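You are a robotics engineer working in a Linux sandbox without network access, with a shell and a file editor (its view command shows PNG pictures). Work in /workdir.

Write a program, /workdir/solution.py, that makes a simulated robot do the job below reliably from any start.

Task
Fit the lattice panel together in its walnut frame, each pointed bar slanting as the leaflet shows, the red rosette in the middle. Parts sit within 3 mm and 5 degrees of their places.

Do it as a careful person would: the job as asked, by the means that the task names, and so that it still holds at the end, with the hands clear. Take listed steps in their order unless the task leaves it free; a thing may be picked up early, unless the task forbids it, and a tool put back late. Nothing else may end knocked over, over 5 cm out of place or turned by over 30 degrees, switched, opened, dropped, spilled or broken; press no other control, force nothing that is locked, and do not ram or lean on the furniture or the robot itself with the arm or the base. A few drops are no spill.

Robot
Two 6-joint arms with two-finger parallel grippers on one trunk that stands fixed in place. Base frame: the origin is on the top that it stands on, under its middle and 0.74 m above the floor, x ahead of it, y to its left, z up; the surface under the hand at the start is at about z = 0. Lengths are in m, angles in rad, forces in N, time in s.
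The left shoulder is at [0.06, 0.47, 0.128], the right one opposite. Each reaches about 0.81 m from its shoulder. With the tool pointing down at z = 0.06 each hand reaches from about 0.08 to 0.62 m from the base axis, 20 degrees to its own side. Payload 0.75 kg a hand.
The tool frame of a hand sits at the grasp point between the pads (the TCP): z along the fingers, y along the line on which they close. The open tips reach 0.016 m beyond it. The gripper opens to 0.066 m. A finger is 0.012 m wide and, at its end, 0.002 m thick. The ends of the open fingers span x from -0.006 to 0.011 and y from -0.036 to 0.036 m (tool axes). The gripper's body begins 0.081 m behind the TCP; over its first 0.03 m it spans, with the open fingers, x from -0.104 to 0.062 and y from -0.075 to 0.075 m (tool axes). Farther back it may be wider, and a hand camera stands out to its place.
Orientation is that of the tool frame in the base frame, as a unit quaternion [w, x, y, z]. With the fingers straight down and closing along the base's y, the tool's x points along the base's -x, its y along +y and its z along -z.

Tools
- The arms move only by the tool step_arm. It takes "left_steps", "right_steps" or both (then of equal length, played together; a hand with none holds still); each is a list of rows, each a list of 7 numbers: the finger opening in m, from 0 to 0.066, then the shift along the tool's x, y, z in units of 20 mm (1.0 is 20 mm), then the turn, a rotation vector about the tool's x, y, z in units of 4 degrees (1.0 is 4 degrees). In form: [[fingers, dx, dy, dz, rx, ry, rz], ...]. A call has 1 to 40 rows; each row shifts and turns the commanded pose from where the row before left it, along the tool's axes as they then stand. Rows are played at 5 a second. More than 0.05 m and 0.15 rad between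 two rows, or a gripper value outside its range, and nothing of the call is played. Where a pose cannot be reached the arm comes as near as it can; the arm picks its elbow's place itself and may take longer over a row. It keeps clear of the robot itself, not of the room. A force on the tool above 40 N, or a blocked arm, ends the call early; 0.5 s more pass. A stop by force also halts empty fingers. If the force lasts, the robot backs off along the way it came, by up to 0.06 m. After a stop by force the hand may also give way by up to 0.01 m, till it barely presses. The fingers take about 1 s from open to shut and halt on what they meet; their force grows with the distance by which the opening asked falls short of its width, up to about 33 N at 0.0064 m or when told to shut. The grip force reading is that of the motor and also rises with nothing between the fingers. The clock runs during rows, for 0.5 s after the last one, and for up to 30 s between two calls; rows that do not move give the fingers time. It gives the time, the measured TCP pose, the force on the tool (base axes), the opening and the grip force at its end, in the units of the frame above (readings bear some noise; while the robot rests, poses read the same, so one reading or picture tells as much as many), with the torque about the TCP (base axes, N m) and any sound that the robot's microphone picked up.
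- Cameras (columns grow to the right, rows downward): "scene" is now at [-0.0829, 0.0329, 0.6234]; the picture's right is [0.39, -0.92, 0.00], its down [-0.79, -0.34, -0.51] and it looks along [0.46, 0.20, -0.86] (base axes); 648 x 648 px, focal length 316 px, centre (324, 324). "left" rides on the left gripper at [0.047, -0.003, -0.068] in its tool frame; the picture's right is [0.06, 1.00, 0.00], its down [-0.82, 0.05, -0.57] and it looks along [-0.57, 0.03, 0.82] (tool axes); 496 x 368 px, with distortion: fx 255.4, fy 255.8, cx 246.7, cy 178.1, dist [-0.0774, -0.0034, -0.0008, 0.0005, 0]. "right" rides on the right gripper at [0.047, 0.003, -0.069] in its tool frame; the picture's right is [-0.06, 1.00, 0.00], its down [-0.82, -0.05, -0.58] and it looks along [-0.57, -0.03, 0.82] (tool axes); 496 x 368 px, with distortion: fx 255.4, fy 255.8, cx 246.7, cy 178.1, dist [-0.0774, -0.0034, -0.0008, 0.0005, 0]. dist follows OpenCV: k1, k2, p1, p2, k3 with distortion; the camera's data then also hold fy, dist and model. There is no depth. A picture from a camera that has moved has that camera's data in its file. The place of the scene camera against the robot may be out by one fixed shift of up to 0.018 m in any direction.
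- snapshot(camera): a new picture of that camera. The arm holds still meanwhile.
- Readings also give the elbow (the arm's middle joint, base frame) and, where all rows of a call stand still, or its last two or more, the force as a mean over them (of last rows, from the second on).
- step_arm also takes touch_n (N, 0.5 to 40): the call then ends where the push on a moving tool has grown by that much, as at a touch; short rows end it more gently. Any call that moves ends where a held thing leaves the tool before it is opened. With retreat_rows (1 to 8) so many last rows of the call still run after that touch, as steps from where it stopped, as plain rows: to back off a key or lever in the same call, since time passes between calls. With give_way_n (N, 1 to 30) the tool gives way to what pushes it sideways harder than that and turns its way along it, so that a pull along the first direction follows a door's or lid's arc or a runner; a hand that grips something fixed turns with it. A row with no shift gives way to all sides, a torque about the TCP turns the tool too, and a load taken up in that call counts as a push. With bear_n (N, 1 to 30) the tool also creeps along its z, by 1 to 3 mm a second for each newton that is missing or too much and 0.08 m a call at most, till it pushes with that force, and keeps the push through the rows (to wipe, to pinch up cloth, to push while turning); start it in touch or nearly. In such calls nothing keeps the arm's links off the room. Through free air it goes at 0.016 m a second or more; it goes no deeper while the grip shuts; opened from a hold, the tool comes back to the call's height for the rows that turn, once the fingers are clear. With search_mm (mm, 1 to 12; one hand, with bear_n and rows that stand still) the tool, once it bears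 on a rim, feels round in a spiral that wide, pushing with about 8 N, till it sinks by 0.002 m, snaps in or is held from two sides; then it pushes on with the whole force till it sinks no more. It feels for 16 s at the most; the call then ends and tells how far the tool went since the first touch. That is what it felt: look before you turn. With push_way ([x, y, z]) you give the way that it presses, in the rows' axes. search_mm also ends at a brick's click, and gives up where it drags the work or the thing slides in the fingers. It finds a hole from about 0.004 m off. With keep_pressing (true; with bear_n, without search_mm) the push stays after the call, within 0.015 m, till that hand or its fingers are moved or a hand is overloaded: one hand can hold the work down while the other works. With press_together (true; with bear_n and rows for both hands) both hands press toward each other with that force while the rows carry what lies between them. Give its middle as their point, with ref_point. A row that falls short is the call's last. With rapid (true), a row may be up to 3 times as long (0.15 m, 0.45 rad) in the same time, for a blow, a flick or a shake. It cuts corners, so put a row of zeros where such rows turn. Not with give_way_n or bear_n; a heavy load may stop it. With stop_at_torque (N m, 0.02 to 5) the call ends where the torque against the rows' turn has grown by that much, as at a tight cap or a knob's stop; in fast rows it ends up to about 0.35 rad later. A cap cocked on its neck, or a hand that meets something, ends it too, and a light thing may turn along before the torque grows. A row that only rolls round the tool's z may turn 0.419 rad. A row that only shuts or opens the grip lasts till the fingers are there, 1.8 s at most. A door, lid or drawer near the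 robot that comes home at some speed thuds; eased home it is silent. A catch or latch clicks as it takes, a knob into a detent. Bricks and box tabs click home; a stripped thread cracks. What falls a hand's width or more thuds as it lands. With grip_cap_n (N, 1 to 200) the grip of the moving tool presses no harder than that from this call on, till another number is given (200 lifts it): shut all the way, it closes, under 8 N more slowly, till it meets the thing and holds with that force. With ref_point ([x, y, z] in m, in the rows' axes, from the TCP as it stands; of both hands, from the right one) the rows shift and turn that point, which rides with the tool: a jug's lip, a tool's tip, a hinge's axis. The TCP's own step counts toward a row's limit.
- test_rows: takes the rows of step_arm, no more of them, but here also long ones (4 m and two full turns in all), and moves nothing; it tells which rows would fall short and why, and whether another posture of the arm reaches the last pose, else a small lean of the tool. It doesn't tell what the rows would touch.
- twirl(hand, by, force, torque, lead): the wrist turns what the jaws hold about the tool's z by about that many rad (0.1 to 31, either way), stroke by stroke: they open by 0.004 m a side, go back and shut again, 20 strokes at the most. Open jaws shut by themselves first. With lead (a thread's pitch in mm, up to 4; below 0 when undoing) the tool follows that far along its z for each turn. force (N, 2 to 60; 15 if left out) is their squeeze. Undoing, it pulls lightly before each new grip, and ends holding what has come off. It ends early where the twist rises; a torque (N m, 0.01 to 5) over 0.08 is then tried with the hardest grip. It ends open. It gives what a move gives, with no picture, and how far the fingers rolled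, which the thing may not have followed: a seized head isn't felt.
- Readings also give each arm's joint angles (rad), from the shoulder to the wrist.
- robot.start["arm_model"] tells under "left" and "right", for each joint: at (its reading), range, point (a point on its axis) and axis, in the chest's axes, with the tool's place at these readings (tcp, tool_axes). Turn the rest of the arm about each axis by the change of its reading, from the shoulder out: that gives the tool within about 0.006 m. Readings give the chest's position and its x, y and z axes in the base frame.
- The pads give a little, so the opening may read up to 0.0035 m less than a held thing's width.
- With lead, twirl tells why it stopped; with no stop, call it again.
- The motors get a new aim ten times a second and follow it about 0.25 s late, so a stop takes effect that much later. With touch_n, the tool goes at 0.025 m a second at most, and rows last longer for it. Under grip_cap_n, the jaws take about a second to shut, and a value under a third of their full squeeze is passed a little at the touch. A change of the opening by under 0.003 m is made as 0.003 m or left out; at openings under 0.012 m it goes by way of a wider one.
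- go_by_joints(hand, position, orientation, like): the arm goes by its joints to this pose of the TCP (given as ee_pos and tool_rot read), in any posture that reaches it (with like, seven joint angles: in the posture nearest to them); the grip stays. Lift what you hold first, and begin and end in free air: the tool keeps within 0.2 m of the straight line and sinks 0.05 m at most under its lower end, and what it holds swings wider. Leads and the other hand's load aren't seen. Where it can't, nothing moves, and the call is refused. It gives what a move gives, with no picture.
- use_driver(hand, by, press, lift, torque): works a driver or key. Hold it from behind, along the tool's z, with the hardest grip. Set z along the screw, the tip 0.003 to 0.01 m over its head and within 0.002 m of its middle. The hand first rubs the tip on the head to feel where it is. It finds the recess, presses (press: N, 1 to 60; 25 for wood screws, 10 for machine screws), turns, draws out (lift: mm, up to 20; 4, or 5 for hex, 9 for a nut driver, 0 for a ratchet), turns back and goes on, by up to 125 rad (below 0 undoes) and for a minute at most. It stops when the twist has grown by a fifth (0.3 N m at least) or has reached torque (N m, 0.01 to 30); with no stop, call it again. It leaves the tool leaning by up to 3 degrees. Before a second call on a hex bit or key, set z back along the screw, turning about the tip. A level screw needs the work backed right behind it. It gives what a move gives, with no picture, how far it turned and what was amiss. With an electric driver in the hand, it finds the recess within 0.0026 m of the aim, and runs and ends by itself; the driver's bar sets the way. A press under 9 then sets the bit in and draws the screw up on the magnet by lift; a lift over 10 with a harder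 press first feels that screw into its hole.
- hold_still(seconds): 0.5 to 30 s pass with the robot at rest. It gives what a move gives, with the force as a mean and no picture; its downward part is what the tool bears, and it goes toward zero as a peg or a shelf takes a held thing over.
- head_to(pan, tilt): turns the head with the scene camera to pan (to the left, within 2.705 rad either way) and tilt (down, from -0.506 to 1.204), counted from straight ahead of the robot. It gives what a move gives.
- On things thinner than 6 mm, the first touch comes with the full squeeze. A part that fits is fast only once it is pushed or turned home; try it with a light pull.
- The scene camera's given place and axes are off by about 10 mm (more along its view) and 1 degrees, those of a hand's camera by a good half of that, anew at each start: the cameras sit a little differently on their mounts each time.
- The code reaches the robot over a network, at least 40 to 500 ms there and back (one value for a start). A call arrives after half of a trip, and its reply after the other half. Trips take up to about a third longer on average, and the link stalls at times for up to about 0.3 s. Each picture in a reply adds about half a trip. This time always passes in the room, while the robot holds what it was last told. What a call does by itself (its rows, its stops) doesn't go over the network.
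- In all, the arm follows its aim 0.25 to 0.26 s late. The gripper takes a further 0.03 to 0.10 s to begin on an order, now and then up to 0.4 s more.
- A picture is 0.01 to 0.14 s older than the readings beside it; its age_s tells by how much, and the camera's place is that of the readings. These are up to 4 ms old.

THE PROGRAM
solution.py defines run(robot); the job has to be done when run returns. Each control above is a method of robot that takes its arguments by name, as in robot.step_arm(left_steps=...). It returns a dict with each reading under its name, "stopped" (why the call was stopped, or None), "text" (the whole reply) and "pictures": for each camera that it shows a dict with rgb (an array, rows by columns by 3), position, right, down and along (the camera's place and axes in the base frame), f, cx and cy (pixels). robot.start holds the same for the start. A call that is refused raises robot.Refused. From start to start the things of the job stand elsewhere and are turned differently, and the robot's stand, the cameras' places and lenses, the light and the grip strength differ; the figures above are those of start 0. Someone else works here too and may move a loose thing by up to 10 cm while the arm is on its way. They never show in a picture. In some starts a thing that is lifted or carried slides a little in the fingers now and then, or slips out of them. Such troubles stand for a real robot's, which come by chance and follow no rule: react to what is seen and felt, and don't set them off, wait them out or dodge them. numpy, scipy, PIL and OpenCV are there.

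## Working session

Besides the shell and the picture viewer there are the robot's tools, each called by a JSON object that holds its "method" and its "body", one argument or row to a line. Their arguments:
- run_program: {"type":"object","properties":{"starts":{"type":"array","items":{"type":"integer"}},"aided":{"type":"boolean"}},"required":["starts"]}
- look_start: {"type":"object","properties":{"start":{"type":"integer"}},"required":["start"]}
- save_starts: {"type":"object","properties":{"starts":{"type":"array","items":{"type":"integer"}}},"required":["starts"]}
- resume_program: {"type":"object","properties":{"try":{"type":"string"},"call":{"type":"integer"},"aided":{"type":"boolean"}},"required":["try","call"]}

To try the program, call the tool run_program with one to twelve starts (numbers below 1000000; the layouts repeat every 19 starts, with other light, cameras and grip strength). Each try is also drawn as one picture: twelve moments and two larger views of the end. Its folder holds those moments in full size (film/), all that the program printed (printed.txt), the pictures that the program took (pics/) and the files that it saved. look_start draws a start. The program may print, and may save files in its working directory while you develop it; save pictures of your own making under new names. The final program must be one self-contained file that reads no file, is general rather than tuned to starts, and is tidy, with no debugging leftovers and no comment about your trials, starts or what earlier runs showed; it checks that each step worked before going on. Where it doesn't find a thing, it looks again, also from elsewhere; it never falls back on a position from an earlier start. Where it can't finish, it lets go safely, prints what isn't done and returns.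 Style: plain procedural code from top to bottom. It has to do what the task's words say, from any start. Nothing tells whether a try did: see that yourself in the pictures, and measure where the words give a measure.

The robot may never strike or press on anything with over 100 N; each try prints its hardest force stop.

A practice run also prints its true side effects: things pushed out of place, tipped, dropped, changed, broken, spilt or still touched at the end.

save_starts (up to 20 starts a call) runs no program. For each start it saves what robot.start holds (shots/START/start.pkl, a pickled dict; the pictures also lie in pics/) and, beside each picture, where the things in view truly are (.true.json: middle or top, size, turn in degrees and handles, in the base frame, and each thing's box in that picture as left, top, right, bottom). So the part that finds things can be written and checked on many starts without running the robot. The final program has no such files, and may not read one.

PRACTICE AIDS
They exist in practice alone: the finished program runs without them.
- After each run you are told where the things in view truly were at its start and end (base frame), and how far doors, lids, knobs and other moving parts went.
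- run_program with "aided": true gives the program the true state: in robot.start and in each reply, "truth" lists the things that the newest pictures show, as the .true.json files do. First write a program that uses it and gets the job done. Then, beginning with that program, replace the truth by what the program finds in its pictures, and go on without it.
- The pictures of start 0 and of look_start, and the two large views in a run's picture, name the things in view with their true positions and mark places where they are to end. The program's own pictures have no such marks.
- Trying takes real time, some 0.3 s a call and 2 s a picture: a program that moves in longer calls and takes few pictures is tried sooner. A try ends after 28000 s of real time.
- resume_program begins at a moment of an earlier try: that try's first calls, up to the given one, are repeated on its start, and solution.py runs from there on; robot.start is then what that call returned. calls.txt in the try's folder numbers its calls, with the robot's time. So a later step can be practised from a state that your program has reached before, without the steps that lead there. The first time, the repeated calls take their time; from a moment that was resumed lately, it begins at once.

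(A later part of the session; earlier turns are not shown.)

```bash
cd /workdir; grep -n "def read_leaflet" /tmp/final.py; awk '/^def read_leaflet/{f=1} f' /tmp/final.py | head -c 29000
```

```text
1054:def read_leaflet(job, views):
def read_leaflet(job, views):
    """The slant of the bar in each cell, as the leaflet shows it; None if it can't be made out, from the hands either."""
    for _ in range(3):
        slants = sum((s for s in (read_slants(view, job['easels']) for view in views) if s is not None), np.zeros((3, 3)))
        if np.abs(np.delete(slants, 4)).min() > 0.3:
            return slants
        views = hand_views(job) + scene_views(job)
    return None


def list_places(slants):
    """Where each part belongs, in the frame's axes."""
    places = [('lower', flat(x, 0, 0.0153, np.pi / 2)) for x in (0.032, -0.032)]
    places += [('upper', flat(0, y, 0.0153, 0)) for y in (0.032, -0.032)]
    places += [('rosette', flat(0, 0, 0.0193, np.pi / 4))]
    places += [('bar', flat(0.064 * (1 - r), 0.064 * (1 - c), 0.0153, -np.sign(slants[r, c]) * np.pi / 4))
               for r in range(3) for c in range(3) if (r, c) != (1, 1)]
    return [dict(kind=kind, T=T, done=False, jams=0) for kind, T in places]


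# ---------------------------------------------------------------- choosing grasps

PITCHES = np.radians([0, 12, -12, 23, -23, 33, -33])
ROLLS = np.radians([0, 10, -10, 20, -20, 30, -30])
# per sort: where the fingertips take hold, along it and above its middle, their opening, and its tilt on entering the frame
HOLDS = dict(strip=(0.07, -0.004, 0.026, 0.06), bar=(0, -0.004, 0.026, 0.12), rosette=(0, 0.002, OPEN, 0.17),
             flat_strip=(0, -0.0035, 0.036, 0), flat_bar=(0.026, -0.0035, 0.036, 0))
# per sort: how far its feet lie from its middle, along it and below it
FEET = dict(strip=(0.0965, 0.009), bar=(0.039, 0.009), rosette=(0.0195, 0.013))
# the middle between the fingertips, in tool axes
TIP = placed([0.0035, 0, 0.016])


def grasp(sort, pitch, roll=0.0):
    """The tool's pose in a part's own axes; the camera is over the part's +x end."""
    along, height, opening, _ = HOLDS[sort]
    height += 0.005 * abs(np.sin(pitch)) + (0.5 if sort == 'rosette' else 0.25) * opening * abs(np.sin(roll))
    return placed([along, 0, height], turn([roll, 0, 0]) @ turn([0, pitch, 0]) @ DOWN) @ inv(TIP)


def is_flat(part):
    return part['kind'].startswith('flat')


def headings(sort, T, ways):
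    """The poses that are the same as T for a part of this sort; a round one is given in so many ways."""
    n = ways if sort == 'rosette' else 2
    return np.array([T @ flat(0, 0, 0, 2 * np.pi * k / n) for k in range(n)])


def panel_height(job, P):
    """How high the frame and the parts in it stand at each of these points."""
    origin = np.r_[job['frame'][:2, 3], 3.0]
    down = P.reshape(-1, 3) - origin
    down /= np.linalg.norm(down, axis=1)[:, None]
    return np.maximum(origin[2] + down[:, 2] * cast(panel(job, job['frame']), origin, down)[0], 0).reshape(P.shape[:-1])


def picking(job, arm, part):
    """The strain of picking a part up, for each pitch of the tool; and the best heading and roll for each."""
    sort = SORT[part['kind']]
    poses = headings(sort, part['T'], 16)
    rolls = ROLLS[:1] if sort == 'rosette' else ROLLS
    Ts = poses[:, None, None] @ np.array([[grasp(sort, pitch, roll) for pitch in PITCHES] for roll in rolls])
    span = HOLDS[sort][2] / 2
    room = free_room(job, carried(Ts, [(x, y, 0.005) for x in (-0.005, 0.012) for y in (-span - 0.005, span + 0.005)]), part).min(-1)
    tips = carried(Ts, [(x, y, 0.016) for x in (-0.003, 0.009) for y in (-span - 0.003, -span, span, span + 0.003)])
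    blocked = (panel_height(job, tips) - tips[..., 2]).max(-1)
    cost = strain(job, arm, np.stack([Ts, backed(Ts, 0.03)])).max(0) + (8 * np.abs(rolls) + 5 * (np.abs(rolls) > 0.4))[:, None]
    cost += np.clip(0.004 - room, 0, 0.012) / 0.001 + np.maximum(blocked, 0) / 0.002
    cost += 0.1 * (3 - (Ts[..., :3, :3] * tool(arm)[:3, :3]).sum((-1, -2)))
    cost = cost.reshape(-1, len(PITCHES)) + np.where((PITCHES < 0) & is_flat(part), np.inf, 0)
    return cost.min(0), [(poses[k // len(rolls)], rolls[k % len(rolls)]) for k in cost.argmin(0)]


def entering(job, arm, place, grasps):
    """The strain of fitting a part into its place, by heading and grasp; and the headings."""
    sort = SORT[place['kind']]
    poses = headings(sort, place['T'], 4)
    stages = np.array([leaning(sort, -0.002, 0, 0.018, 0, 0), leaning(sort, 0.002, 0, 0, HOLDS[sort][3], 0)])
    return strain(job, arm, (job['frame'] @ poses)[None, :, None] @ stages[:, None, None] @ grasps).max(0), poses


def leaning(sort, back, side, sink, tilt, sway):
    """A part's pose against its seat: the foot of its leading end drawn back, aside and sunk below the strips' tops,
    and the rest tilted up and swung about that foot."""
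    length, half = FEET[sort]
    return placed([length - back, side, 0.018 - half - sink], turn([0, 0, sway]) @ turn([0, tilt, 0])) @ placed([-length, 0, half])


def resting_spots(job, part):
    """Poses on the free table where a part could be set down to be gripped anew, and the strain for lack of room at each."""
    sort = SORT[part['kind']]
    _, length, _, height = OUTLINES[sort]
    along = HOLDS[sort][0]
    spots = np.array([flat(x, y, height / 2, yaw) for x in np.arange(0.13, 0.5, 0.025) for y in np.arange(-0.3, 0.31, 0.025)
                      for yaw in np.arange(6) * np.pi / 6])
    reach = 0.036 if sort == 'rosette' else 0.018
    fingers = [(x, y, 0) for x in (-along, along) for y in (-reach, reach)]
    P = carried(spots, [(x, 0, 0) for x in np.linspace(-length, length, 9)] + fingers)
    room = np.min([free_room(job, P, part), easel_distance(job['easels'], P) - 0.01, on_map(job['clutter'], P)], axis=0).min(-1)
    return spots[room > 0.012], np.maximum(0.03 - room[room > 0.012], 0) / 0.005


def handing_on(job, part, place, arm, grasps):
    """For each grasp, the least strain of setting the part down where some arm can take it on to the place, and that pose."""
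    sort = SORT[part['kind']]
    spots, cramped = resting_spots(job, part)
    if not len(spots):
        return np.full(len(grasps), np.inf), [None] * len(grasps)
    spots = np.stack([spots, spots @ flat(0, 0, 0, np.pi)])
    later = np.array([grasp(sort, pitch) for pitch in PITCHES])
    onward = np.full(spots.shape[1], 1000.0)
    for other in job['arms'].values():
        fitting = entering(job, other, place, later)[0].min(0) + 4 * np.abs(PITCHES)
        onward = np.minimum(onward, (strain(job, other, spots[:, :, None] @ later).min(0) + fitting).min(-1))
    cost = (strain(job, arm, spots[:, :, None] @ grasps) + (onward + cramped)[:, None]).reshape(-1, len(grasps))
    return cost.min(0), spots.reshape(-1, 4, 4)[cost.argmin(0)]


def on_frame(job, part):
    length = OUTLINES[SORT[part['kind']]][1]
    return off_frame(job, apply(part['T'], [(x, 0, 0) for x in (-length, 0, length)])).min() < -0.005


def next_move(job, places):
    """Which loose part to take next, with which arm and pitch, and for which of the places; None if no part can be reached.
    A part that lies on the frame comes first, and one that lies on its side last."""
    kind = places[0]['kind']
    parts = [p for p in job['parts'] if p['kind'] in (kind, SORT[kind], 'flat_' + SORT[kind]) and len(p['tried']) < 6]
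    parts = [p for p in parts if on_frame(job, p)][:1] or [p for p in parts if not is_flat(p)] or parts
    arms = list(job['arms'].values())
    if not parts:
        return None
    grasps = np.array([grasp(SORT[kind], pitch) for pitch in PITCHES])
    picks = np.array([[picking(job, arm, part)[0] + 4 * np.abs(PITCHES) + 0.5 * arm['parked'] for arm in arms] for part in parts])
    for pick, part in zip(picks, parts):
        for hand, pitch in part['tried']:
            pick += 3
            pick[list(job['arms']).index(hand)] += 2 + 4 * (PITCHES == PITCHES[pitch])
    fits = np.array([[entering(job, arm, place, grasps)[0].min(0) for arm in arms] for place in places])
    direct = picks[:, None] + fits[None]
    cost = np.minimum(direct.min((2, 3)), 12 + np.minimum(picks.min((1, 2))[:, None] + fits.min((1, 2)), 1000))
    for i, j in sorted(zip(*linear_sum_assignment(cost)), key=lambda pair: cost[pair]):
        ways, place = picks[i] if is_flat(parts[i]) else direct[i, j], places[j]
        if ways.min() > cost[i, j]:
            relayed = np.array([pick + handing_on(job, parts[i], place, arm, grasps)[0] for pick, arm in zip(picks[i], arms)])
            if relayed.min() + 4 < ways.min():
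                ways = relayed
        if ways.min() < 1000:
            a, p = np.unravel_index(ways.argmin(), ways.shape)
            return dict(part=parts[i], arm=arms[a], pitch=p, place=place, direct=ways.min() == direct[i, j].min())
    return None


# ---------------------------------------------------------------- looking closely

# the middle of the pads, in tool axes, about which a held part pivots
PAD = np.array([0.003, 0, 0.010])
# how far a part may be from where it is expected: just gripped, held, slid in the fingers, seated, let go, standing, fallen,
# offered by the other hand
FRESH = np.array([0.0015, 0.0015, 0.001, 0.015, 0.01, 0.012])
STEADY = np.array([0.0004, 0.0002, 0.0002, 0.002, 0.015, 0.002])
SLID = np.array([0.004, 0.0005, 0.004, 0.005, 0.08, 0.005])
SEATED = np.array([0.0004, 0.0004, 0.0002, 0.01, 0.002, 0.004])
RELEASED = np.array([0.0007, 0.0007, 0.003, 0.02, 0.03, 0.01])
STANDING = np.array([0.008, 0.004, 0.003, 0.012, 0.012, 0.06])
FALLEN = np.array([0.008, 0.005, 0.005, 0.15, 0.12, 0.08])
OFFERED = np.array([0.008, 0.004, 0.0045, 0.036, 0.036, 0.036])
# how far a held part may have slid down and swung in the fingers, the likeliest first
SLIDES = [(0, 0), (0, -0.07), (0, 0.07), (0.005, 0), (0, -0.15), (0, 0.15), (0.01, 0)]
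SLIDES += [(0, angle * sign) for angle in (0.25, 0.4, 0.6, 0.85) for sign in (-1, 1)]


def panel(job, T):
    """The frame at T and the parts in it, as bodies to be fitted."""
    return [dict(shape=SHAPES['frame'], T=T, sigma=np.array([0.004, 0.004, 0.002, 0.006, 0.006, 0.02]))] + [
        dict(shape=SHAPES[p['kind']], T=T @ p['T'], sigma=SEATED, rides=True, place=p) for p in job['places'] if p['done']]


def fixed(bodies):
    """These bodies as ones that only hide others and aren't fitted."""
    return [dict(shape=b['shape'], T=b['T']) for b in bodies]


def see_panel(job, view, others=()):
    """Fits the frame and the parts in it to the view, from its last pose or from anywhere near it. The bodies, or None."""
    best, support = None, 0
    for attempt in range(3):
        near = level(job['seen'], job['seen'][2, 3])
        if attempt == 2:
            for _, T in find_things(view, 'frame', near[:2, 3], 0.11, 0.003, 0.2)[:1]:
                near = T @ quarter_turn(T, near)
        bodies = panel(job, near)
        fit([view], bodies + fixed(others), (24, 16, 10, 6, 3, 2) if attempt else (12, 6, 3, 2))
        share = sum(b['met'] for b in bodies) / (sum(b['shown'] for b in bodies) + 3)
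        if share > support and bodies[0]['met'] > 10:
            best, support = bodies, share
        if support > 0.72:
            break
    if support < 0.55:
        return None
    job['seen'] = best[0]['T']
    if np.linalg.norm(job['seen'][:2, 3] - job['frame'][:2, 3]) > 0.015:
        job['home'] = job['seen'][:2, 3]
    job['frame'] = level(job['seen'])
    return best


def fitted(views, kind, T, sigma, others=(), held=False):
    """A part of this kind, fitted to the views from the pose T on."""
    body = dict(shape=SHAPES[kind], kind=kind, T=T, sigma=sigma * [1, 1, 1, 1, 1, kind != 'rosette'], held=held)
    fit(views, [body, *others], (6, 3, 2) if sigma is RELEASED else (12, 6, 3, 2, 2))
    return body


def merit(body):
    return body['met'] / (body['shown'] + 4)


def seated(view, bodies, place):
    """A view's vote on a place: 1 if a part sits there, -1 if none does, -3 if one stands proud, 0 if it can't tell."""
    seat = bodies[0]['T'] @ place['T']
    body = fitted([view], place['kind'], seat, RELEASED, fixed(b for b in bodies if b.get('place') is not place))
    if body['shown'] < 7:
        return 0
    off, length = twist_of(inv(seat) @ body['T']), FEET[SORT[place['kind']]][0]
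    ends = np.array([[0, 0, 1, 0, -length, 0], [0, 0, 1, 0, length, 0]])
    proud = (ends @ off - 2 * np.sqrt(np.diag(ends @ body['cov'] @ ends.T))).max()
    if body['support'] < 0.4 or np.abs(off[:2]).max() > 0.003:
        return -1
    return 0 if body['support'] < 0.58 else -3 if proud > 0.0023 else 1


def loose_only(view, family, known):
    """The view with everything taken for the mat but the fingers and this family's material away from the known parts."""
    blank = np.zeros_like(view['fingers'])
    for part in known:
        if FAMILY[part['kind']] == family:
            uv = np.clip(pixels(view, apply(part['T'], SHAPES[part['kind']]['points'])), -2000, 2000)
            cv2.fillConvexPoly(blank, cv2.convexHull(uv.astype(np.int32)), 1)
    kept, own = np.zeros_like(view['likely']), OUTLINES[family][0]
    kept[..., own] = view['likely'][..., own] * (1 - blank)[..., None]
    kept[..., BLACK] = view['likely'][..., BLACK]
    kept[..., MAT] = (view['likely'] - kept).sum(-1)
    return dict(view, likely=kept)


def buried(job, body):
    """True if a fitted part would lie inside the panel, the table or a leaflet."""
    spine = apply(body['T'], np.linspace(-0.8, 0.8, 9)[:, None] * [OUTLINES[SORT[body['kind']]][1], 0, 0])
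    return ((spine[:, 2] < panel_height(job, spine)) | (easel_distance(job['easels'], spine) < 0)).mean() > 0.3


def righted(body):
    """A fitted strip or bar that has rolled far over, told anew as the standing or flat one that it is."""
    family, rolls = FAMILY[body['kind']], round(np.arctan2(body['T'][2, 1], body['T'][2, 2]) / (np.pi / 2))
    if family == 'rosette' or rolls == 0:
        return body
    lies = is_flat(body) == (rolls % 2 == 0)
    return dict(body, kind='flat_' + family if lies else family, T=body['T'] @ twist([0, 0, 0, -rolls * np.pi / 2, 0, 0]))


def find_fallen(job, views, family, near, half, but=None):
    """The best fit to a hand's views of an unlisted part that stands or lies, level or aslant, on the table or on the panel;
    None if there is none."""
    length = OUTLINES[family][1]
    known, bodies = [p for p in job['parts'] if p is not but], []
    if off_frame(job, np.r_[near, 0]) < length + half:
        seen = [see_panel(job, view) for view in views]
        views = [dict(view, T=job['seen'] @ inv(b[0]['T']) @ view['T']) if b else view for view, b in zip(views, seen)]
        known += [dict(kind=p['kind'], T=job['seen'] @ p['T']) for p in job['places'] if p['done']]
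        bodies = fixed(panel(job, job['seen']))
    bare, fits = [loose_only(view, family, known) for view in views], []
    leans = [(0, 0.01 / length), (0, -0.01 / length), (0.4, 0), (-0.4, 0)]
    for kind in sorted({family, 'flat_' + family} & SHAPES.keys()):
        guesses = [T for view in bare for base in np.arange(5) * 0.008
                   for _, T in find_things(view, kind, near, half, 0.002, 0.2, base)[:1]]
        level_fits = sorted((fitted(views, kind, T, FALLEN, bodies) for T in guesses), key=merit)
        aslant = [b['T'] @ twist([0, 0, 0, *lean, 0]) for b in level_fits[-2:] for lean in leans]
        fits += level_fits + [fitted(views, kind, T, FALLEN, bodies) for T in aslant]
    best = max((righted(body) for body in fits if not buried(job, body)), key=merit, default=None)
    return best if best and best['support'] > 0.62 and best['met'] > 16 else None


def notch_side(view, T):
    """Above 0 if a strip's notches are on top, below 0 if they are underneath: how much darker it is there than next to them."""
    near = np.sign(apply(inv(T), view['T'][:3, 3])[1])
    xs = np.array([-0.032, 0.032])[:, None] + np.r_[-0.003:0.003:5j, -0.015, -0.012, 0.012, 0.015]
    darker = []
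    for y, z in ((-0.002, 0.009), (0.004, -0.005)):
        uv = pixels(view, apply(T, np.stack(np.broadcast_arrays(xs, near * y, z), -1)))
        light = np.log(sample(view['rgb'], uv)[..., 0] + 8)
        in_sight = (sample(1 - view['fingers'][..., None], uv) > 0).all((1, 2))
        darker.append((np.minimum(light[:, 5:7].mean(1), light[:, 7:].mean(1)) - light[:, :5].mean(1))[in_sight].max(initial=0))
    return darker[0] - darker[1]


def locate(job, arm, part, half, enough):
    """Looks at a loose part from close by and corrects its pose and kind; if the fit has not enough support,
    it looks from a second place too. False if the part isn't there."""
    view = look(job, arm)
    sort, family, near = SORT[part['kind']], FAMILY[part['kind']], part['T'][:2, 3]
    found = [T for _, T in find_things(view, sort, near, half, 0.0015, 0.4) if off_frame(job, T[:3, 3]) > 0]
    before = job['seen']
    bodies = fixed(see_panel(job, view) or []) if on_frame(job, part) else []
    fits = []
    for T in sorted(found, key=lambda T: np.linalg.norm(T[:2, 3] - near))[:2] + [job['seen'] @ inv(before) @ part['T']]:
        shifts = (0, 0.006, -0.006) if family == 'strip' else (0,)
        body = max((fitted([view], part['kind'], T @ placed([x, 0, 0]), STANDING, bodies) for x in shifts), key=merit)
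        if body['support'] > 0.6 and body['met'] > 8 and not buried(job, body):
            fits.append(body)
            if body['support'] > 0.8:
                break
    best = max(fits, key=merit, default=None)
    if best is None or best['support'] < enough:
        stands = np.array([tool(arm) @ placed([-0.03, y, 0]) for y in (0.045, -0.045)])
        aside = np.abs([apply(inv(T), part['T'][:3, 3])[1] for T in stands])
        glide(job, arm, [stands[(strain(job, arm, stands) + aside / 0.01).argmin()]], OPEN)
        other = find_fallen(job, [view, look(job, arm)], family, near, max(half, 0.03), part)
        best = other if other and (best is None or merit(other) > merit(best) + 0.05) else best
    if best is None:
        return False
    part['T'] = level(best['T'], best['T'][2, 3]) if best['T'][2, 2] > np.cos(0.04) else best['T']
    if SORT[best['kind']] != sort:
        part['kind'] = best['kind']
    side = notch_side(view, best['T']) if part['kind'] == 'strip' else 0
    if abs(side) > 0.25:
        part['kind'] = 'lower' if side > 0 else 'upper'
    return True


def note_hold(arm, kind, held, support=0.85):
    """Records what the hand holds, its pose in the tool's axes and how well its edges usually show."""
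    arm.update(kind=kind, held=held, support=support, load=apply(held, SHAPES[kind]['points'][::25]))


def held_body(arm, held, sigma):
    return dict(shape=SHAPES[arm['kind']], T=tool(arm) @ held, held=True, pivot=apply(inv(held), PAD),
                sigma=sigma * [1, 1, 1, 1, 1, arm['kind'] != 'rosette'])


def see_held(arm, view, sigma, others=()):
    """Fits the held part to the view, also where it has slid or swung in the fingers, and takes note. False if it isn't seen."""
    best = held_body(arm, arm['held'], sigma)
    fit([view], [best, *others], (5, 3, 2) if sigma is STEADY else (16, 8, 4, 2, 2))
    usual, needed = arm['support'] if sigma is STEADY else 0.85, best['support'] + 0.05
    for down, swing_by in SLIDES:
        if best['support'] > (usual - 0.05 if abs(swing_by) < 0.2 else 0.65):
            break
        body = held_body(arm, placed(PAD + [0, 0, down], turn([0, swing_by, 0])) @ placed(-PAD) @ arm['held'], SLID)
        fit([view], [body, *others], (12, 6, 3, 2))
        if body['support'] > max(best['support'], needed) and body['met'] > 8:
            best = body
    if best['support'] < 0.45:
        return False
    note_hold(arm, arm['kind'], inv(tool(arm)) @ best['T'], max(best['support'], usual - 0.03 if sigma is STEADY else 0))
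    return True


def inspect(job):
    """Looks at the panel from three sides and marks the places in which a part sits. Gives the views that showed it."""
    arm = min(job['arms'].values(), key=lambda arm: abs(arm['points'][1, 1] - job['frame'][1, 3]))
    views, votes = [], np.zeros(len(job['places']))
    for bearing in (-1.4, 0, 1.4):
        view = look(job, arm) if travel(job, arm, viewpoint(job, arm, bearing, 0.11, 0.12, 0), OPEN) else None
        bodies = view and see_panel(job, view)
        if bodies:
            views.append(view)
            votes += [seated(view, bodies, place) for place in job['places']]
    for place, vote in zip(job['places'], votes):
        place['done'] = vote > 0 or (place['done'] and vote == 0)
    return views


def search(job, family, effort):
    """Looks for parts of this family all over the table and on the panel.
    With more effort it is less choosy and uses the hands' cameras too."""
    views = survey(job, effort > 1)
    for kind in (family, 'flat_' + family):
        for T in parts_in(job, views, kind, 0.52 - 0.06 * effort) if kind in SHAPES else []:
            if on_map(job['clutter'], table_grid(T[:2, 3], 0.016, 0.016)).min() > -0.015:
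                add_part(job, kind, T)
    stray = find_fallen(job, inspect(job), family, job['frame'][:2, 3], 0.14)
    if stray:
        add_part(job, stray['kind'], stray['T'])


# ---------------------------------------------------------------- picking up and setting down

# per sort: the least and the greatest opening that is read while it is held
WIDTHS = dict(strip=(0.004, 0.0105), bar=(0.004, 0.0105), rosette=(0.047, 0.058),
              flat_strip=(0.014, 0.0205), flat_bar=(0.014, 0.0205))


def hold_on(job, move):
    """The tool's pose for gripping the move's part where it now lies; None if it is out of reach."""
    cost, ways = picking(job, move['arm'], move['part'])
    T, roll = ways[move['pitch']]
    return T @ grasp(SORT[move['part']['kind']], PITCHES[move['pitch']], roll) if np.isfinite(cost[move['pitch']]) else None


def holding(arm):
    return arm['opening'] == 0 and WIDTHS[SORT[arm['kind']]][0] < arm['width'] < WIDTHS[SORT[arm['kind']]][1]


def let_go(job, arm, back=0.015):
    """Opens the fingers a little, draws them off the part and lifts the hand."""
    grip(job, arm, min(arm['width'] + (0.008 if arm['kind'] == 'rosette' else 0.013), OPEN), 2)
    arm['load'] = NOTHING
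    glide(job, arm, [backed(tool(arm), back)], pace=back / 3)
    glide(job, arm, [raised(tool(arm), 0.035)], OPEN)


def approach(job, move):
    """Brings the open hand over the move's part, by sight. The pose for gripping it, or None."""
    arm, part = move['arm'], move['part']
    wanted = part['kind'] if is_flat(part) else move['place']['kind']
    over = backed(hold_on(job, move), 0.03)
    sides = np.array([0.05, -0.05, 0.03, -0.03, 0] if part['kind'] == 'strip' else [0]) * (-1) ** len(part['tried'])
    stands = np.array([T @ placed([0, y, 0]) for y in sides for T in (backed(over, 0.03), raised(over, 0.03))])
    if not travel(job, arm, stands[(strain(job, arm, stands) + 0.1 * np.arange(len(stands)) ** 2).argmin()], OPEN):
        return None
    if not locate(job, arm, part, 0.04, 0.75 if len(part['tried']) < 2 else 0.95):
        job['parts'] = [p for p in job['parts'] if p is not part]
        return None
    opening = HOLDS[SORT[wanted]][2]
    for looks in range(5):
        if part['kind'] != wanted:
            part['tried'] = [] if part['kind'] in ('lower', 'upper') else part['tried']
            break
        T = hold_on(job, move)
        if T is None:
            break
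        error = gap(tool(arm), backed(T, 0.03))
        if looks and np.linalg.norm(error * [1, 1, 1, 0.1, 0.1, 0.1]) < 0.006:
            return T
        far = np.linalg.norm(error[3:]) > 0.3
        moved = travel(job, arm, backed(T, 0.03), opening) if far else glide(job, arm, [backed(T, 0.03)], opening)
        if not moved or not locate(job, arm, part, 0.012, 0.6):
            break
    return None


def fetch(job, move):
    """Finds the move's part, grips and lifts it. False if it was left where it was."""
    arm, part = move['arm'], move['part']
    part['tried'].append((arm['hand'], move['pitch']))
    T = approach(job, move)
    if T is None:
        return False
    if not glide(job, arm, [backed(T, 0.02), T], pace=0.007) or not (settle(job, arm, T, 0.002, 2) or len(part['tried']) > 1):
        glide(job, arm, [backed(T, 0.04)])
        return False
    T = tool(arm)
    grip(job, arm, 0.0)
    note_hold(arm, part['kind'], inv(grasp(SORT[part['kind']], PITCHES[move['pitch']])))
    if not holding(arm):
        let_go(job, arm)
        return False
    glide(job, arm, [raised(T, 0.03)], pace=0.008)
    view = look(job, arm)
    if holding(arm) and not see_held(arm, view, FRESH):
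        glide(job, arm, [T], pace=0.008)
        let_go(job, arm)
        return False
    job['parts'] = [p for p in job['parts'] if p is not part]
    return True


def set_down(job, arm, place):
    """Stands the held part on the free table, within reach for its way to the place. False if it ended anywhere else."""
    see_held(arm, look(job, arm), STEADY)
    for hold in (inv(arm['held']), grasp(SORT[arm['kind']], 0)):
        cost, spots = handing_on(job, arm, place, arm, hold[None])
        T = spots[0] @ hold if np.isfinite(cost[0]) else None
        if T is not None and holding(arm) and travel(job, arm, raised(T, 0.035)) and holding(arm):
            glide(job, arm, [raised(T, 0.006)], pace=0.008)
            glide(job, arm, [raised(T, -0.003)], pace=0.002)
            if holding(arm):
                add_part(job, arm['kind'], spots[0])
                let_go(job, arm)
                return True
    if holding(arm):
        P = apply(tool(arm), arm['load'])
        glide(job, arm, [raised(tool(arm), (panel_height(job, P) - P[:, 2]).max() - 0.003)], pace=0.004)
        let_go(job, arm)
    return False


def meeting(job, giver, taker, sides, hold):
    """Where to hold a part that was picked up from its side so that the other hand can take it upright, from one of these sides:
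    its pose, and the turn from that to upright. None if the hands can't meet."""
    best = np.inf, None
    across = taker['points'][1] - giver['points'][1]
    spots = np.array([flat(x, y, 0.14, yaw) for x in (0.25, 0.3, 0.35) for y in (0, -0.08, 0.08) for yaw in np.arange(12) * np.pi / 6])
    for side in sides:
        upright = flat(0, 0, 0, np.pi) @ twist([0, 0, 0, side * np.pi / 2, 0, 0])
        poses = spots @ twist([0, 0, 0, side * np.pi / 4, 0, 0])
        taking = poses @ upright @ hold
        facing = (poses @ upright)[:, :3, 2] @ across / np.linalg.norm(across)
        cost = strain(job, giver, poses @ inv(giver['held'])) + strain(job, taker, taking) + strain(job, taker, backed(taking, 0.1))
        cost = np.where(facing > 0.5, cost - 10 * facing, np.inf)
        if cost.min() < best[0]:
            best = cost.min(), (poses[cost.argmin()], upright)
    return best[1]


def hand_over(job, giver, kind):
    """Passes a part that was picked up from its side to the other hand, which takes it upright. The arm that has it afterwards."""
    taker = next(arm for arm in job['arms'].values() if arm is not giver)
    hold, sides = grasp(SORT[kind], np.radians(23)), (1, -1)
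    if SORT[kind] == 'strip':
        view = look(job, giver)
        notches = [[(x, y, 0.004) for x in (-0.034, -0.032, -0.03, 0.03, 0.032, 0.034)] for y in (0.005, -0.005)]
        light = sample(view['rgb'], pixels(view, apply(tool(giver) @ giver['held'], notches))).mean((1, 2))
        sides = (1,) if (light[0] < light[1]) == (kind == 'lower') else (-1,)
    plan = meeting(job, giver, taker, sides, hold)
    if plan is None or not travel(job, giver, plan[0] @ inv(giver['held'])) or not holding(giver):
        return giver
    see_held(giver, look(job, giver), STEADY)
    T = tool(giver) @ giver['held'] @ plan[1]
    if not swing(job, taker, backed(T @ hold, 0.1), HOLDS[SORT[kind]][2]):
        return giver
    for distance in (0.06, 0.03, 0.03):
        glide(job, taker, [backed(T @ hold, distance)])
        view = look(job, taker)
        guesses = [T @ placed([x, y, 0]) for x in (0, -0.007, 0.007) for y in (0, -0.007, 0.007)]
        body = max((fitted([view], kind, guess, OFFERED, held=True) for guess in guesses), key=merit)
        if body['support'] < 0.5 or not holding(giver):
            break
        T = body['T']
    else:
        if glide(job, taker, [backed(T @ hold, 0.02), T @ hold], pace=0.007) and settle(job, taker, T @ hold, 0.002, 2):
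            grip(job, taker, 0.0)
            note_hold(taker, kind, inv(hold))
            if holding(taker):
                let_go(job, giver, 0.08)
                see_held(taker, look(job, taker), FRESH)
                return taker
            let_go(job, taker, 0.08)
            return giver
    glide(job, taker, [backed(tool(taker), 0.08)])
    return giver


# ---------------------------------------------------------------- fitting

# per sort: how far the leading foot is drawn back for entering
BACK = dict(strip=0.002, bar=0.003, rosette=0.003)
# per sort: the tilt that keeps the leading foot in while the trailing one still feels for its place
LAST_TILT = dict(strip=0.035, bar=0.08, rosette=0.06)


def feet(job, arm, seat):
```

```bash
cd /workdir; cat runs/023_start406/notes.txt | cut -c1-220 | head -80; ls runs/023_start406 | head -50
```

```text
  19 adjust [1, 0] worst 2.4 0.3
  22 adjust [2, 0] worst 2.8 0.3
  25 adjust [3, 0] worst 2.7 0.4
  30 adjust [4, 0] worst 2.8 1.1
  34 adjust [5, 0] worst 2.7 1.3
  37 adjust [6, 0] worst 2.7 1.3
  42 adjust [7, 0] worst 2.7 1.0
  50 adjust [7, 1] worst 2.7 1.0
  54 adjust [7, 2] worst 2.9 4.7
  71 adjust [1, 0] worst 2.4 0.3
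  75 adjust [2, 0] worst 2.8 0.5
  78 adjust [3, 0] worst 2.7 0.4
  82 adjust [4, 0] worst 2.8 0.9
  86 adjust [5, 0] worst 2.7 1.1
  89 adjust [6, 0] worst 2.7 1.1
  94 adjust [7, 0] worst 2.7 1.1
 102 adjust [7, 1] worst 2.7 1.0
 106 adjust [7, 2] worst 3.2 4.4
 108 adjust [7, 3] worst 3.2 4.8
 125 adjust [1, 0] worst 2.4 0.3
 129 adjust [2, 0] worst 2.8 0.4
 132 adjust [3, 0] worst 2.7 0.4
 136 adjust [4, 0] worst 2.8 1.1
 140 adjust [5, 0] worst 2.7 1.3
 143 adjust [6, 0] worst 2.7 1.3
 148 adjust [7, 0] worst 2.7 1.1
 157 adjust [7, 1] worst 2.7 1.1
 160 adjust [7, 2] worst 2.9 4.0
 163 adjust [7, 3] worst 2.8 4.3
 166 adjust [7, 4] worst 2.7 10.0
 184 adjust [1, 0] worst 2.4 0.3
 187 adjust [2, 0] worst 2.7 0.4
 190 adjust [3, 0] worst 2.7 0.6
 195 adjust [4, 0] worst 2.8 1.2
 198 adjust [5, 0] worst 2.7 1.3
 201 adjust [6, 0] worst 2.7 1.4
 206 adjust [7, 0] worst 2.7 1.1
 214 adjust [7, 1] worst 2.7 1.1
 218 adjust [7, 2] worst 2.8 4.0
 220 adjust [7, 3] worst 2.7 4.2
 224 adjust [7, 4] worst 2.7 9.8
 241 adjust [1, 0] worst 2.4 0.3
 245 adjust [2, 0] worst 2.8 0.4
 247 adjust [3, 0] worst 2.7 0.4
 252 adjust [4, 0] worst 2.8 1.2
 256 adjust [5, 0] worst 2.7 1.2
 259 adjust [6, 0] worst 2.7 1.2
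 264 adjust [7, 0] worst 2.7 1.1
 272 adjust [7, 1] worst 2.7 1.1
 276 adjust [7, 2] worst 2.8 4.1
 278 adjust [7, 3] worst 2.8 4.3
 282 adjust [7, 4] worst 2.7 9.8
 293 done []
calls.txt
film
film.png
follows.pkl
log.pkl
looks.pkl
notes.txt
pics
printed.txt
solution.py
```

View /workdir/runs/023_start406/film.png

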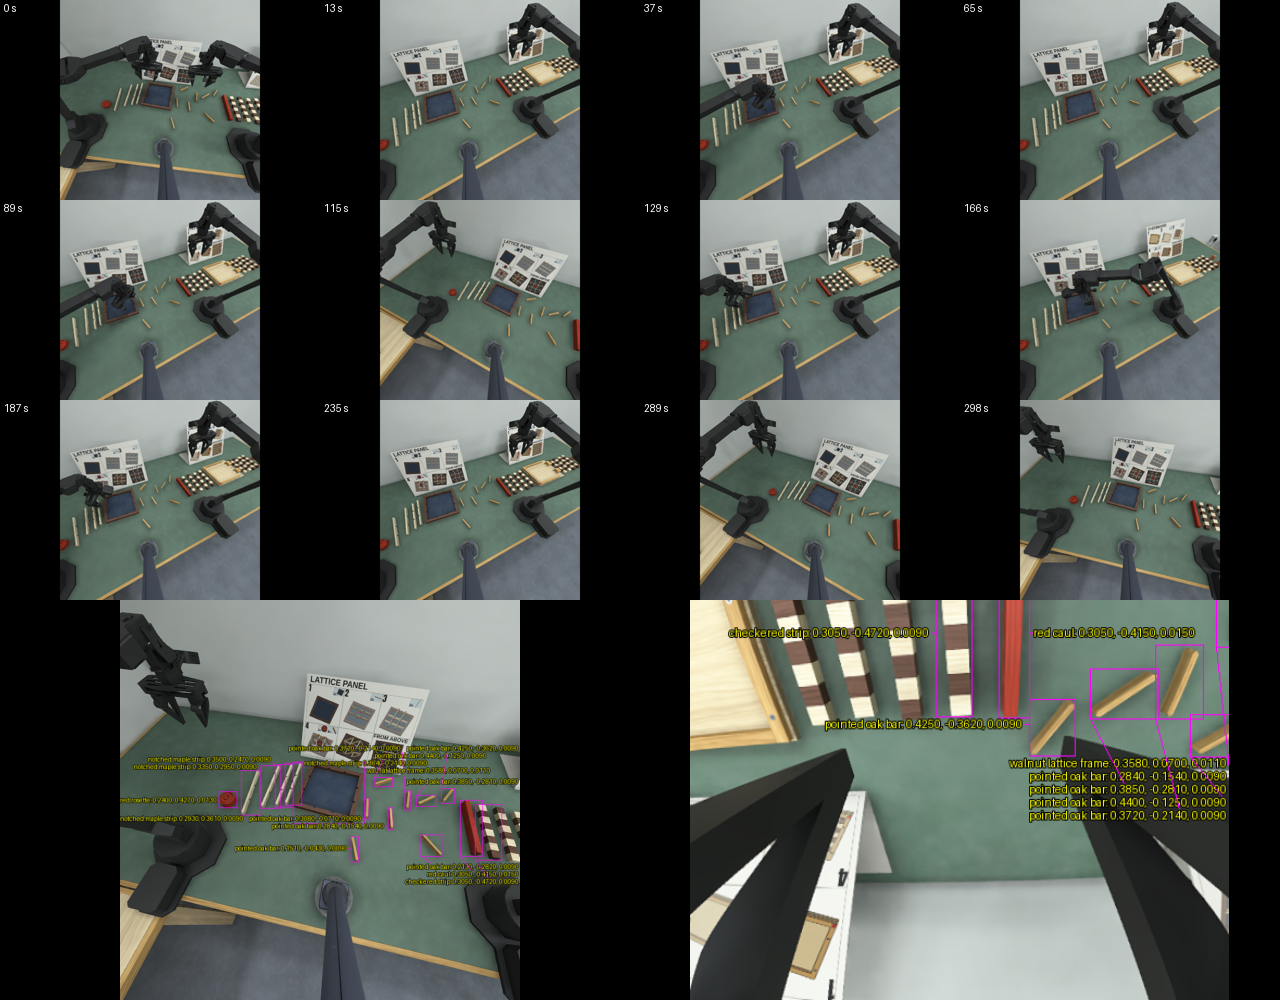

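```bash
cd /workdir; awk '/^def feet/{f=1} f' /tmp/final.py
```

```text
def feet(job, arm, seat):
    """How far the leading and the trailing foot of the held part lie from where they belong, in the seat's axes."""
    length, half = FEET[SORT[arm['kind']]]
    points = np.array([[length, 0, -half], [-length, 0, -half]])
    return apply(inv(job['seen'] @ seat) @ tool(arm) @ arm['held'], points) - points


def watch(job, arm, seat):
    """Looks at the held part and the panel. Gives how far the part's feet are off, or None if either isn't seen."""
    if not holding(arm):
        return None
    view = look(job, arm)
    bodies = see_panel(job, view, [held_body(arm, arm['held'], STEADY)])
    if not see_held(arm, view, STEADY, fixed(bodies or [])) or bodies is None:
        return None
    off = feet(job, arm, seat)
    return off


def pose_for(job, arm, seat, *lean):
    """The tool's pose that holds the part leaning so against its seat."""
    return job['seen'] @ seat @ leaning(SORT[arm['kind']], *lean) @ inv(arm['held'])


def feel(job, arm, seat, leans, pace=0.002):
    """Takes the held part through these poses against its seat and looks where its feet got to."""
    moved = glide(job, arm, [pose_for(job, arm, seat, *lean) for lean in leans], pace=pace)
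    return watch(job, arm, seat) if moved else None


def sweep(n, cycles):
    """Shares of a way, each with a swing to and fro that dies down at the end."""
    t = np.arange(1, n + 1) / n
    return zip(t, np.sin(2 * np.pi * cycles * t) * np.minimum(1, 3 * (1 - t)))


def lead_in(job, arm, seat):
    """Lowers the tilted part until its leading foot is in. Where its feet then are, or None."""
    sort = SORT[arm['kind']]
    back, tilt = BACK[sort], HOLDS[sort][3]
    for _ in range(4):
        off = feel(job, arm, seat, [(back, 0, -0.006, tilt, 0)], 0.008)
        if off is None:
            return None
        if (np.abs(off[0] - [-back, 0, 0.024]) < [0.0015, 0.0015, 0.0035]).all():
            break
    if sort == 'strip':
        leans = [(back, 0.0017 * w, 0.003 + 0.006 * t, tilt + 0.03 * t, 0) for t, w in sweep(24, 2)]
        off = feel(job, arm, seat, [(back, 0, 0.002, tilt, 0)] + leans)
    else:
        off = feel(job, arm, seat, [(back, 0, 0.009, tilt, 0)])
    if off is not None and off[0, 2] > 0.0128:
        off = feel(job, arm, seat, [(back + 0.001, 0.0022 * w, 0.008 + 0.003 * t, tilt + 0.03, 0) for t, w in sweep(20, 2)])
    return off if off is not None and off[0, 2] < 0.0135 else None


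def trail_in(job, arm, seat, off, width, push):
    """Pushes the leading foot home and lowers the trailing one, which feels from side to side. Where the feet then are, or None."""
    sort = SORT[arm['kind']]
    length, tilt = 2 * FEET[sort][0], LAST_TILT[sort]
    sink = np.clip(0.018 - off[0, 2], 0.007, 0.009)
    poised = np.arcsin((sink + 0.003) / length)
    for extra in (0, 0.0015):
        off = feel(job, arm, seat, [(sink * poised - 0.0022 - extra, 0, sink, poised, 0)], 0.0015)
        if off is None or off[0, 2] > 0.0145:
            return None
        if off[0, 0] > -0.0004 - sink * poised:
            break
    side = np.clip(off[0, 1], -0.0005, 0.0005)
    leans = []
    for t, w in sweep(30, 2.5):
        lowered = min(1.4 * t, 1)
        deep, steep = sink + (0.012 - sink) * t, poised + (tilt - poised) * lowered
        leans.append((deep * steep - push, side, deep, steep, width * w / length))
    return feel(job, arm, seat, leans + [(0.016 * tilt - push / 2, side, 0.016, tilt, 0)])


def ease_in(job, arm, seat, off):
    """Frees a wedged bar: draws its leading foot up and works it down nearly level. Where the feet then are, or None."""
    deep, side = 0.02 - off[1, 2], np.clip(off[:, 1].mean(), -0.0005, 0.0005)
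    leans = [(-0.001, side, deep + 0.009 * t, 0.025 * (1 - t), 0.02 * w) for t, w in sweep(24, 3)]
    return feel(job, arm, seat, [(0, side, deep, 0.025, 0)] + leans)


def push_down(job, arm, seat, sink):
    """Levels the part and sinks it, where it now lies between the walls."""
    middle = np.clip(feet(job, arm, seat).mean(0), -0.0005, 0.0005)
    return glide(job, arm, [pose_for(job, arm, seat, -middle[0], middle[1], sink, 0, 0)], pace=0.002)


def enter(job, arm, seat):
    """One go at putting the held part in, its leading foot first. True if both feet are in."""
    off = lead_in(job, arm, seat)
    for width, push in ((0.0017, 0.002), (0.0025, 0.003), (0.0032, 0.004)):
        if off is None or off[0, 2] > 0.0145:
            return False
        off = trail_in(job, arm, seat, off, width, push)
        if off is not None and arm['kind'] == 'bar' and 0.0125 < off[1, 2] < 0.0172:
            off = ease_in(job, arm, seat, off)
        if off is not None and off[:, 2].max() < 0.0148:
            off = watch(job, arm, seat) if push_down(job, arm, seat, 0.015) else None
            if off is not None and off[:, 2].max() < 0.0125:
                return True
    return False


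def bring_back(job, arm, seat):
    """The frame creeps as parts are pushed home; draws it back by the part that is now in it."""
    drift = job['frame'][:2, 3] - job['home']
    if np.linalg.norm(drift) > 0.015:
        before = tool(arm)
        glide(job, arm, [placed([*(-drift * 0.012 / np.linalg.norm(drift)), 0]) @ before], pace=0.002)
        job['seen'] = placed([*gap(before, tool(arm))[:2], 0]) @ job['seen']
        watch(job, arm, seat)


def insert(job, arm, place):
    """Fits the held part into its place, lets go of it and checks that it sits there. If it won't go in, the hand keeps it."""
    sort = SORT[arm['kind']]
    job['seen'], blind = job['frame'], 0
    for _ in range(6):
        cost, seats = entering(job, arm, place, inv(arm['held'])[None])
        seat = seats[cost.argmin()]
        above = pose_for(job, arm, seat, BACK[sort], 0, -0.022, HOLDS[sort][3], 0)
        far = np.linalg.norm(gap(tool(arm), above) * [1, 1, 0, 0.06, 0.06, 0.06]) > 0.02
        if not np.isfinite(cost.min()) or not holding(arm) or (far and not travel(job, arm, above)):
            return
        if watch(job, arm, seat) is None:
            blind += 1
            if blind > 2 or not holding(arm):
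                return
            survey(job)
        elif np.abs(feet(job, arm, seat)[:, :2]).max() < 0.015 and enter(job, arm, seat):
            break
        else:
            glide(job, arm, [raised(tool(arm), max(0.04 - feet(job, arm, seat)[:, 2].min(), 0))], pace=0.005)
    else:
        return
    bring_back(job, arm, seat)
    bottom = 0.0025 if sort == 'rosette' else 0
    for extra in (0.0015, 0.005, 0.009):
        off = watch(job, arm, seat) if push_down(job, arm, seat, 0.018 - bottom + extra) else None
        if off is None or off[:, 2].max() < bottom + 0.003:
            break
    let_go(job, arm)
    view = look(job, arm)
    place['done'] = True
    bodies = see_panel(job, view)
    place['done'] = bodies is not None and seated(view, bodies, place) > 0


# ---------------------------------------------------------------- the job

def bring(job, move):
    """Takes a part one step on: into its place, or to where it can be gripped better. False if it went astray or wouldn't go in."""
    arm, place, jammed = move['arm'], move['place'], False
    if not fetch(job, move):
        return True
    if holding(arm) and is_flat(arm):
        arm = hand_over(job, arm, place['kind'])
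    elif holding(arm) and move['direct']:
        insert(job, arm, place)
        jammed = holding(arm)
    place['jams'] += jammed
    safe = place['done'] or (holding(arm) and set_down(job, arm, place))
    arm['load'] = NOTHING
    return safe and not jammed


def assemble(job):
    """Fills the places in the leaflet's order, and ends with a look at the whole panel."""
    effort = 0
    for _ in range(70):
        if all(place['done'] for place in job['places']):
            inspect(job)
        empty = [place for place in job['places'] if not place['done']]
        if not empty or max(place['jams'] for place in empty) > 3:
            return
        kind = empty[0]['kind']
        move = next_move(job, [place for place in empty if place['kind'] == kind])
        if move is None:
            if effort > 3:
                return
            search(job, SORT[kind], effort)
            effort += 1
        elif not bring(job, move):
            search(job, SORT[kind], 0)
        elif move['place']['done']:
            effort = 0


def run(robot):
    job = dict(robot=robot, arms={hand: make_arm(robot.start, hand) for hand in ('left', 'right')}, fixes=[np.eye(4)] * len(PANS),
               easels=find_easels([classified(undistorted(robot.start['pictures']['scene']))]), places=[], parts=[])
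    views = get_bearings(job)
    slants = read_leaflet(job, views) if views else None
    if views is None:
        print('Not done: the walnut frame was not found for certain, so no part was fitted.')
    elif slants is None:
        print('Not done: the leaflet could not be read, so no part was fitted.')
    else:
        job['places'] = list_places(slants)
        take_stock(job, views)
        assemble(job)
        names = dict(lower='lower strip', upper='upper strip', rosette='rosette', bar='pointed bar')
        missing = [names[place['kind']] for place in job['places'] if not place['done']]
        print('Not done; still not in place: %s.' % ', '.join(missing) if missing else 'The panel is complete.')
    for arm in job['arms'].values():
        park(job, arm)
```

```bash
cd /workdir; cat lib.py; cat src/d_survey.py | sed -n 50,120p
```

```text
import pickle, time, sys, copy, glob
exec(open('dev.py').read())
keep_save=save
save=lambda *a,**k:None
def make_view(pic,mat=None): return classified(undistorted(pic),mat)
def load(run):
    start, L, job = pickle.load(open('runs/%s/log.pkl'%run,'rb'))
    return L, pickle.load(open('runs/%s/looks.pkl'%run,'rb')), job
def view_of(L,d,mat=None):
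    v = undistorted(L[d['call']][2]['pictures'][d['arm']['hand']]); v['T'] = d['T']; mask_fingers(v, d['tool'], d['arm']['width']); return classified(v,mat)
def first_mats(L,looks):
    out={}
    for d in looks:
        if d['arm']['hand'] not in out: out[d['arm']['hand']]=view_of(L,d)['mat']
    return out
def truth_at(L,k):
    out={}
    for name,kw,r in L[max(0,k-12):k+1]:
        if r.get('truth'): out=r['truth']
    return out
            return body
    return None


def frame_on_table(views):
    found = [f for view in views for f in find_things(view, 'frame', *TABLE, 0.004, 0.35)]
    return max(found, key=lambda f: f[0])[1] if found else None


def adjust(job):
    """Finds the joints' offsets, the cameras' seats and the frame's place that best explain all sightings of the frame.
    False, with nothing changed, if they can't be explained."""
    arms = list(job['arms'].values())
    sigma = np.r_[ARM_SIGMA, ARM_SIGMA, 0.05, 0.05, 0.2]
    guess = job['frame']

    def misfit(z):
        x = z * sigma
        frame = guess @ flat(x[24], x[25], 0, x[26])
        out = [z]
        for k, arm in enumerate(arms):
            for read, seen, whiten in arm['sightings']:
                out.append(whiten @ twist_of(inv(true_camera(arm, read, x[12 * k:12 * k + 12]) @ seen) @ frame))
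        return np.concatenate(out)

    result = least_squares(misfit, np.r_[arms[0]['errors'], arms[1]['errors'], 0, 0, 0] / sigma, max_nfev=15)
    note('adjust', [len(arm['sightings']) for arm in arms], 'worst %.1f %.1f' % (np.abs(result.fun[:27]).max(), np.abs(result.fun[27:]).max()))  #D
    if np.abs(result.fun).max() > 4.5:
        return False
    x = result.x * sigma
    job['frame'] = guess @ flat(x[24], x[25], 0, x[26])
    for k, arm in enumerate(arms):
        arm['errors'] = x[12 * k:12 * k + 12]
    return True


def viewpoint(job, arm, bearing, back, height, aside):
    """A pose from which the hand's camera faces the frame, as near as the arm allows to the one asked for."""
    centre, shoulder = job['frame'][:2, 3], arm['points'][1, :2]
    way = np.arctan2(*(shoulder - centre)[::-1]) + bearing
    wanted = centre + back * np.array([np.cos(way), np.sin(way)])
    spots = table_grid(wanted, 0.2, 0.02).reshape(-1, 3)[:, :2]
    spots = spots[np.linalg.norm(spots - centre, axis=1) > 0.06]
    poses = np.array([flat(*spot, height, np.arctan2(*(spot - centre)[::-1]) + aside) @ placed([0, 0, 0], DOWN) for spot in spots])
    return poses[(strain(job, arm, poses) + np.linalg.norm(spots - wanted, axis=1) / 0.03).argmin()]


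def calibrate(job, arm):
    """Looks at the frame from several sides to learn where the hand and its camera truly are. False if the sightings disagree."""
    for stand in ((0, 0.13, 0.16, 0), (-0.8, 0.09, 0.09, -0.3), (-1.6, 0.11, 0.15, 0), (0, 0.07, 0.08, 0.3),
                  (0.8, 0.11, 0.15, 0.3), (1.6, 0.09, 0.09, 0), (0, 0.18, 0.1, -0.3)):
        if not travel(job, arm, viewpoint(job, arm, *stand), OPEN):
            continue
        view = look(job, arm)
        body = frame_in(view, job['frame'][:2, 3], 0.07, 0.003, 0.25)
        if body is None:
            save('noframe', view)  #D
            continue
        quarter = quarter_turn(body['T'], job['frame'])
        cov = np.kron(np.eye(2), quarter[:3, :3].T) @ body['cov'] @ np.kron(np.eye(2), quarter[:3, :3])
        whiten = np.linalg.inv(np.linalg.cholesky(4 * cov + np.diag(np.r_[[3e-4] * 3, [1.5e-3] * 3] ** 2)))
        arm['sightings'].append((arm['read'], inv(view['T']) @ body['T'] @ quarter, whiten))
        if not adjust(job):
            return False
    return len(arm['sightings']) >= 3


def footprint_distance(kind, T, P):
    """How far points lie, seen from above, outside a thing of this kind at T."""
    _, length, width, _ = OUTLINES[SORT[kind]]
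    local = np.abs(apply(inv(level(T)), P)[..., :2])
```

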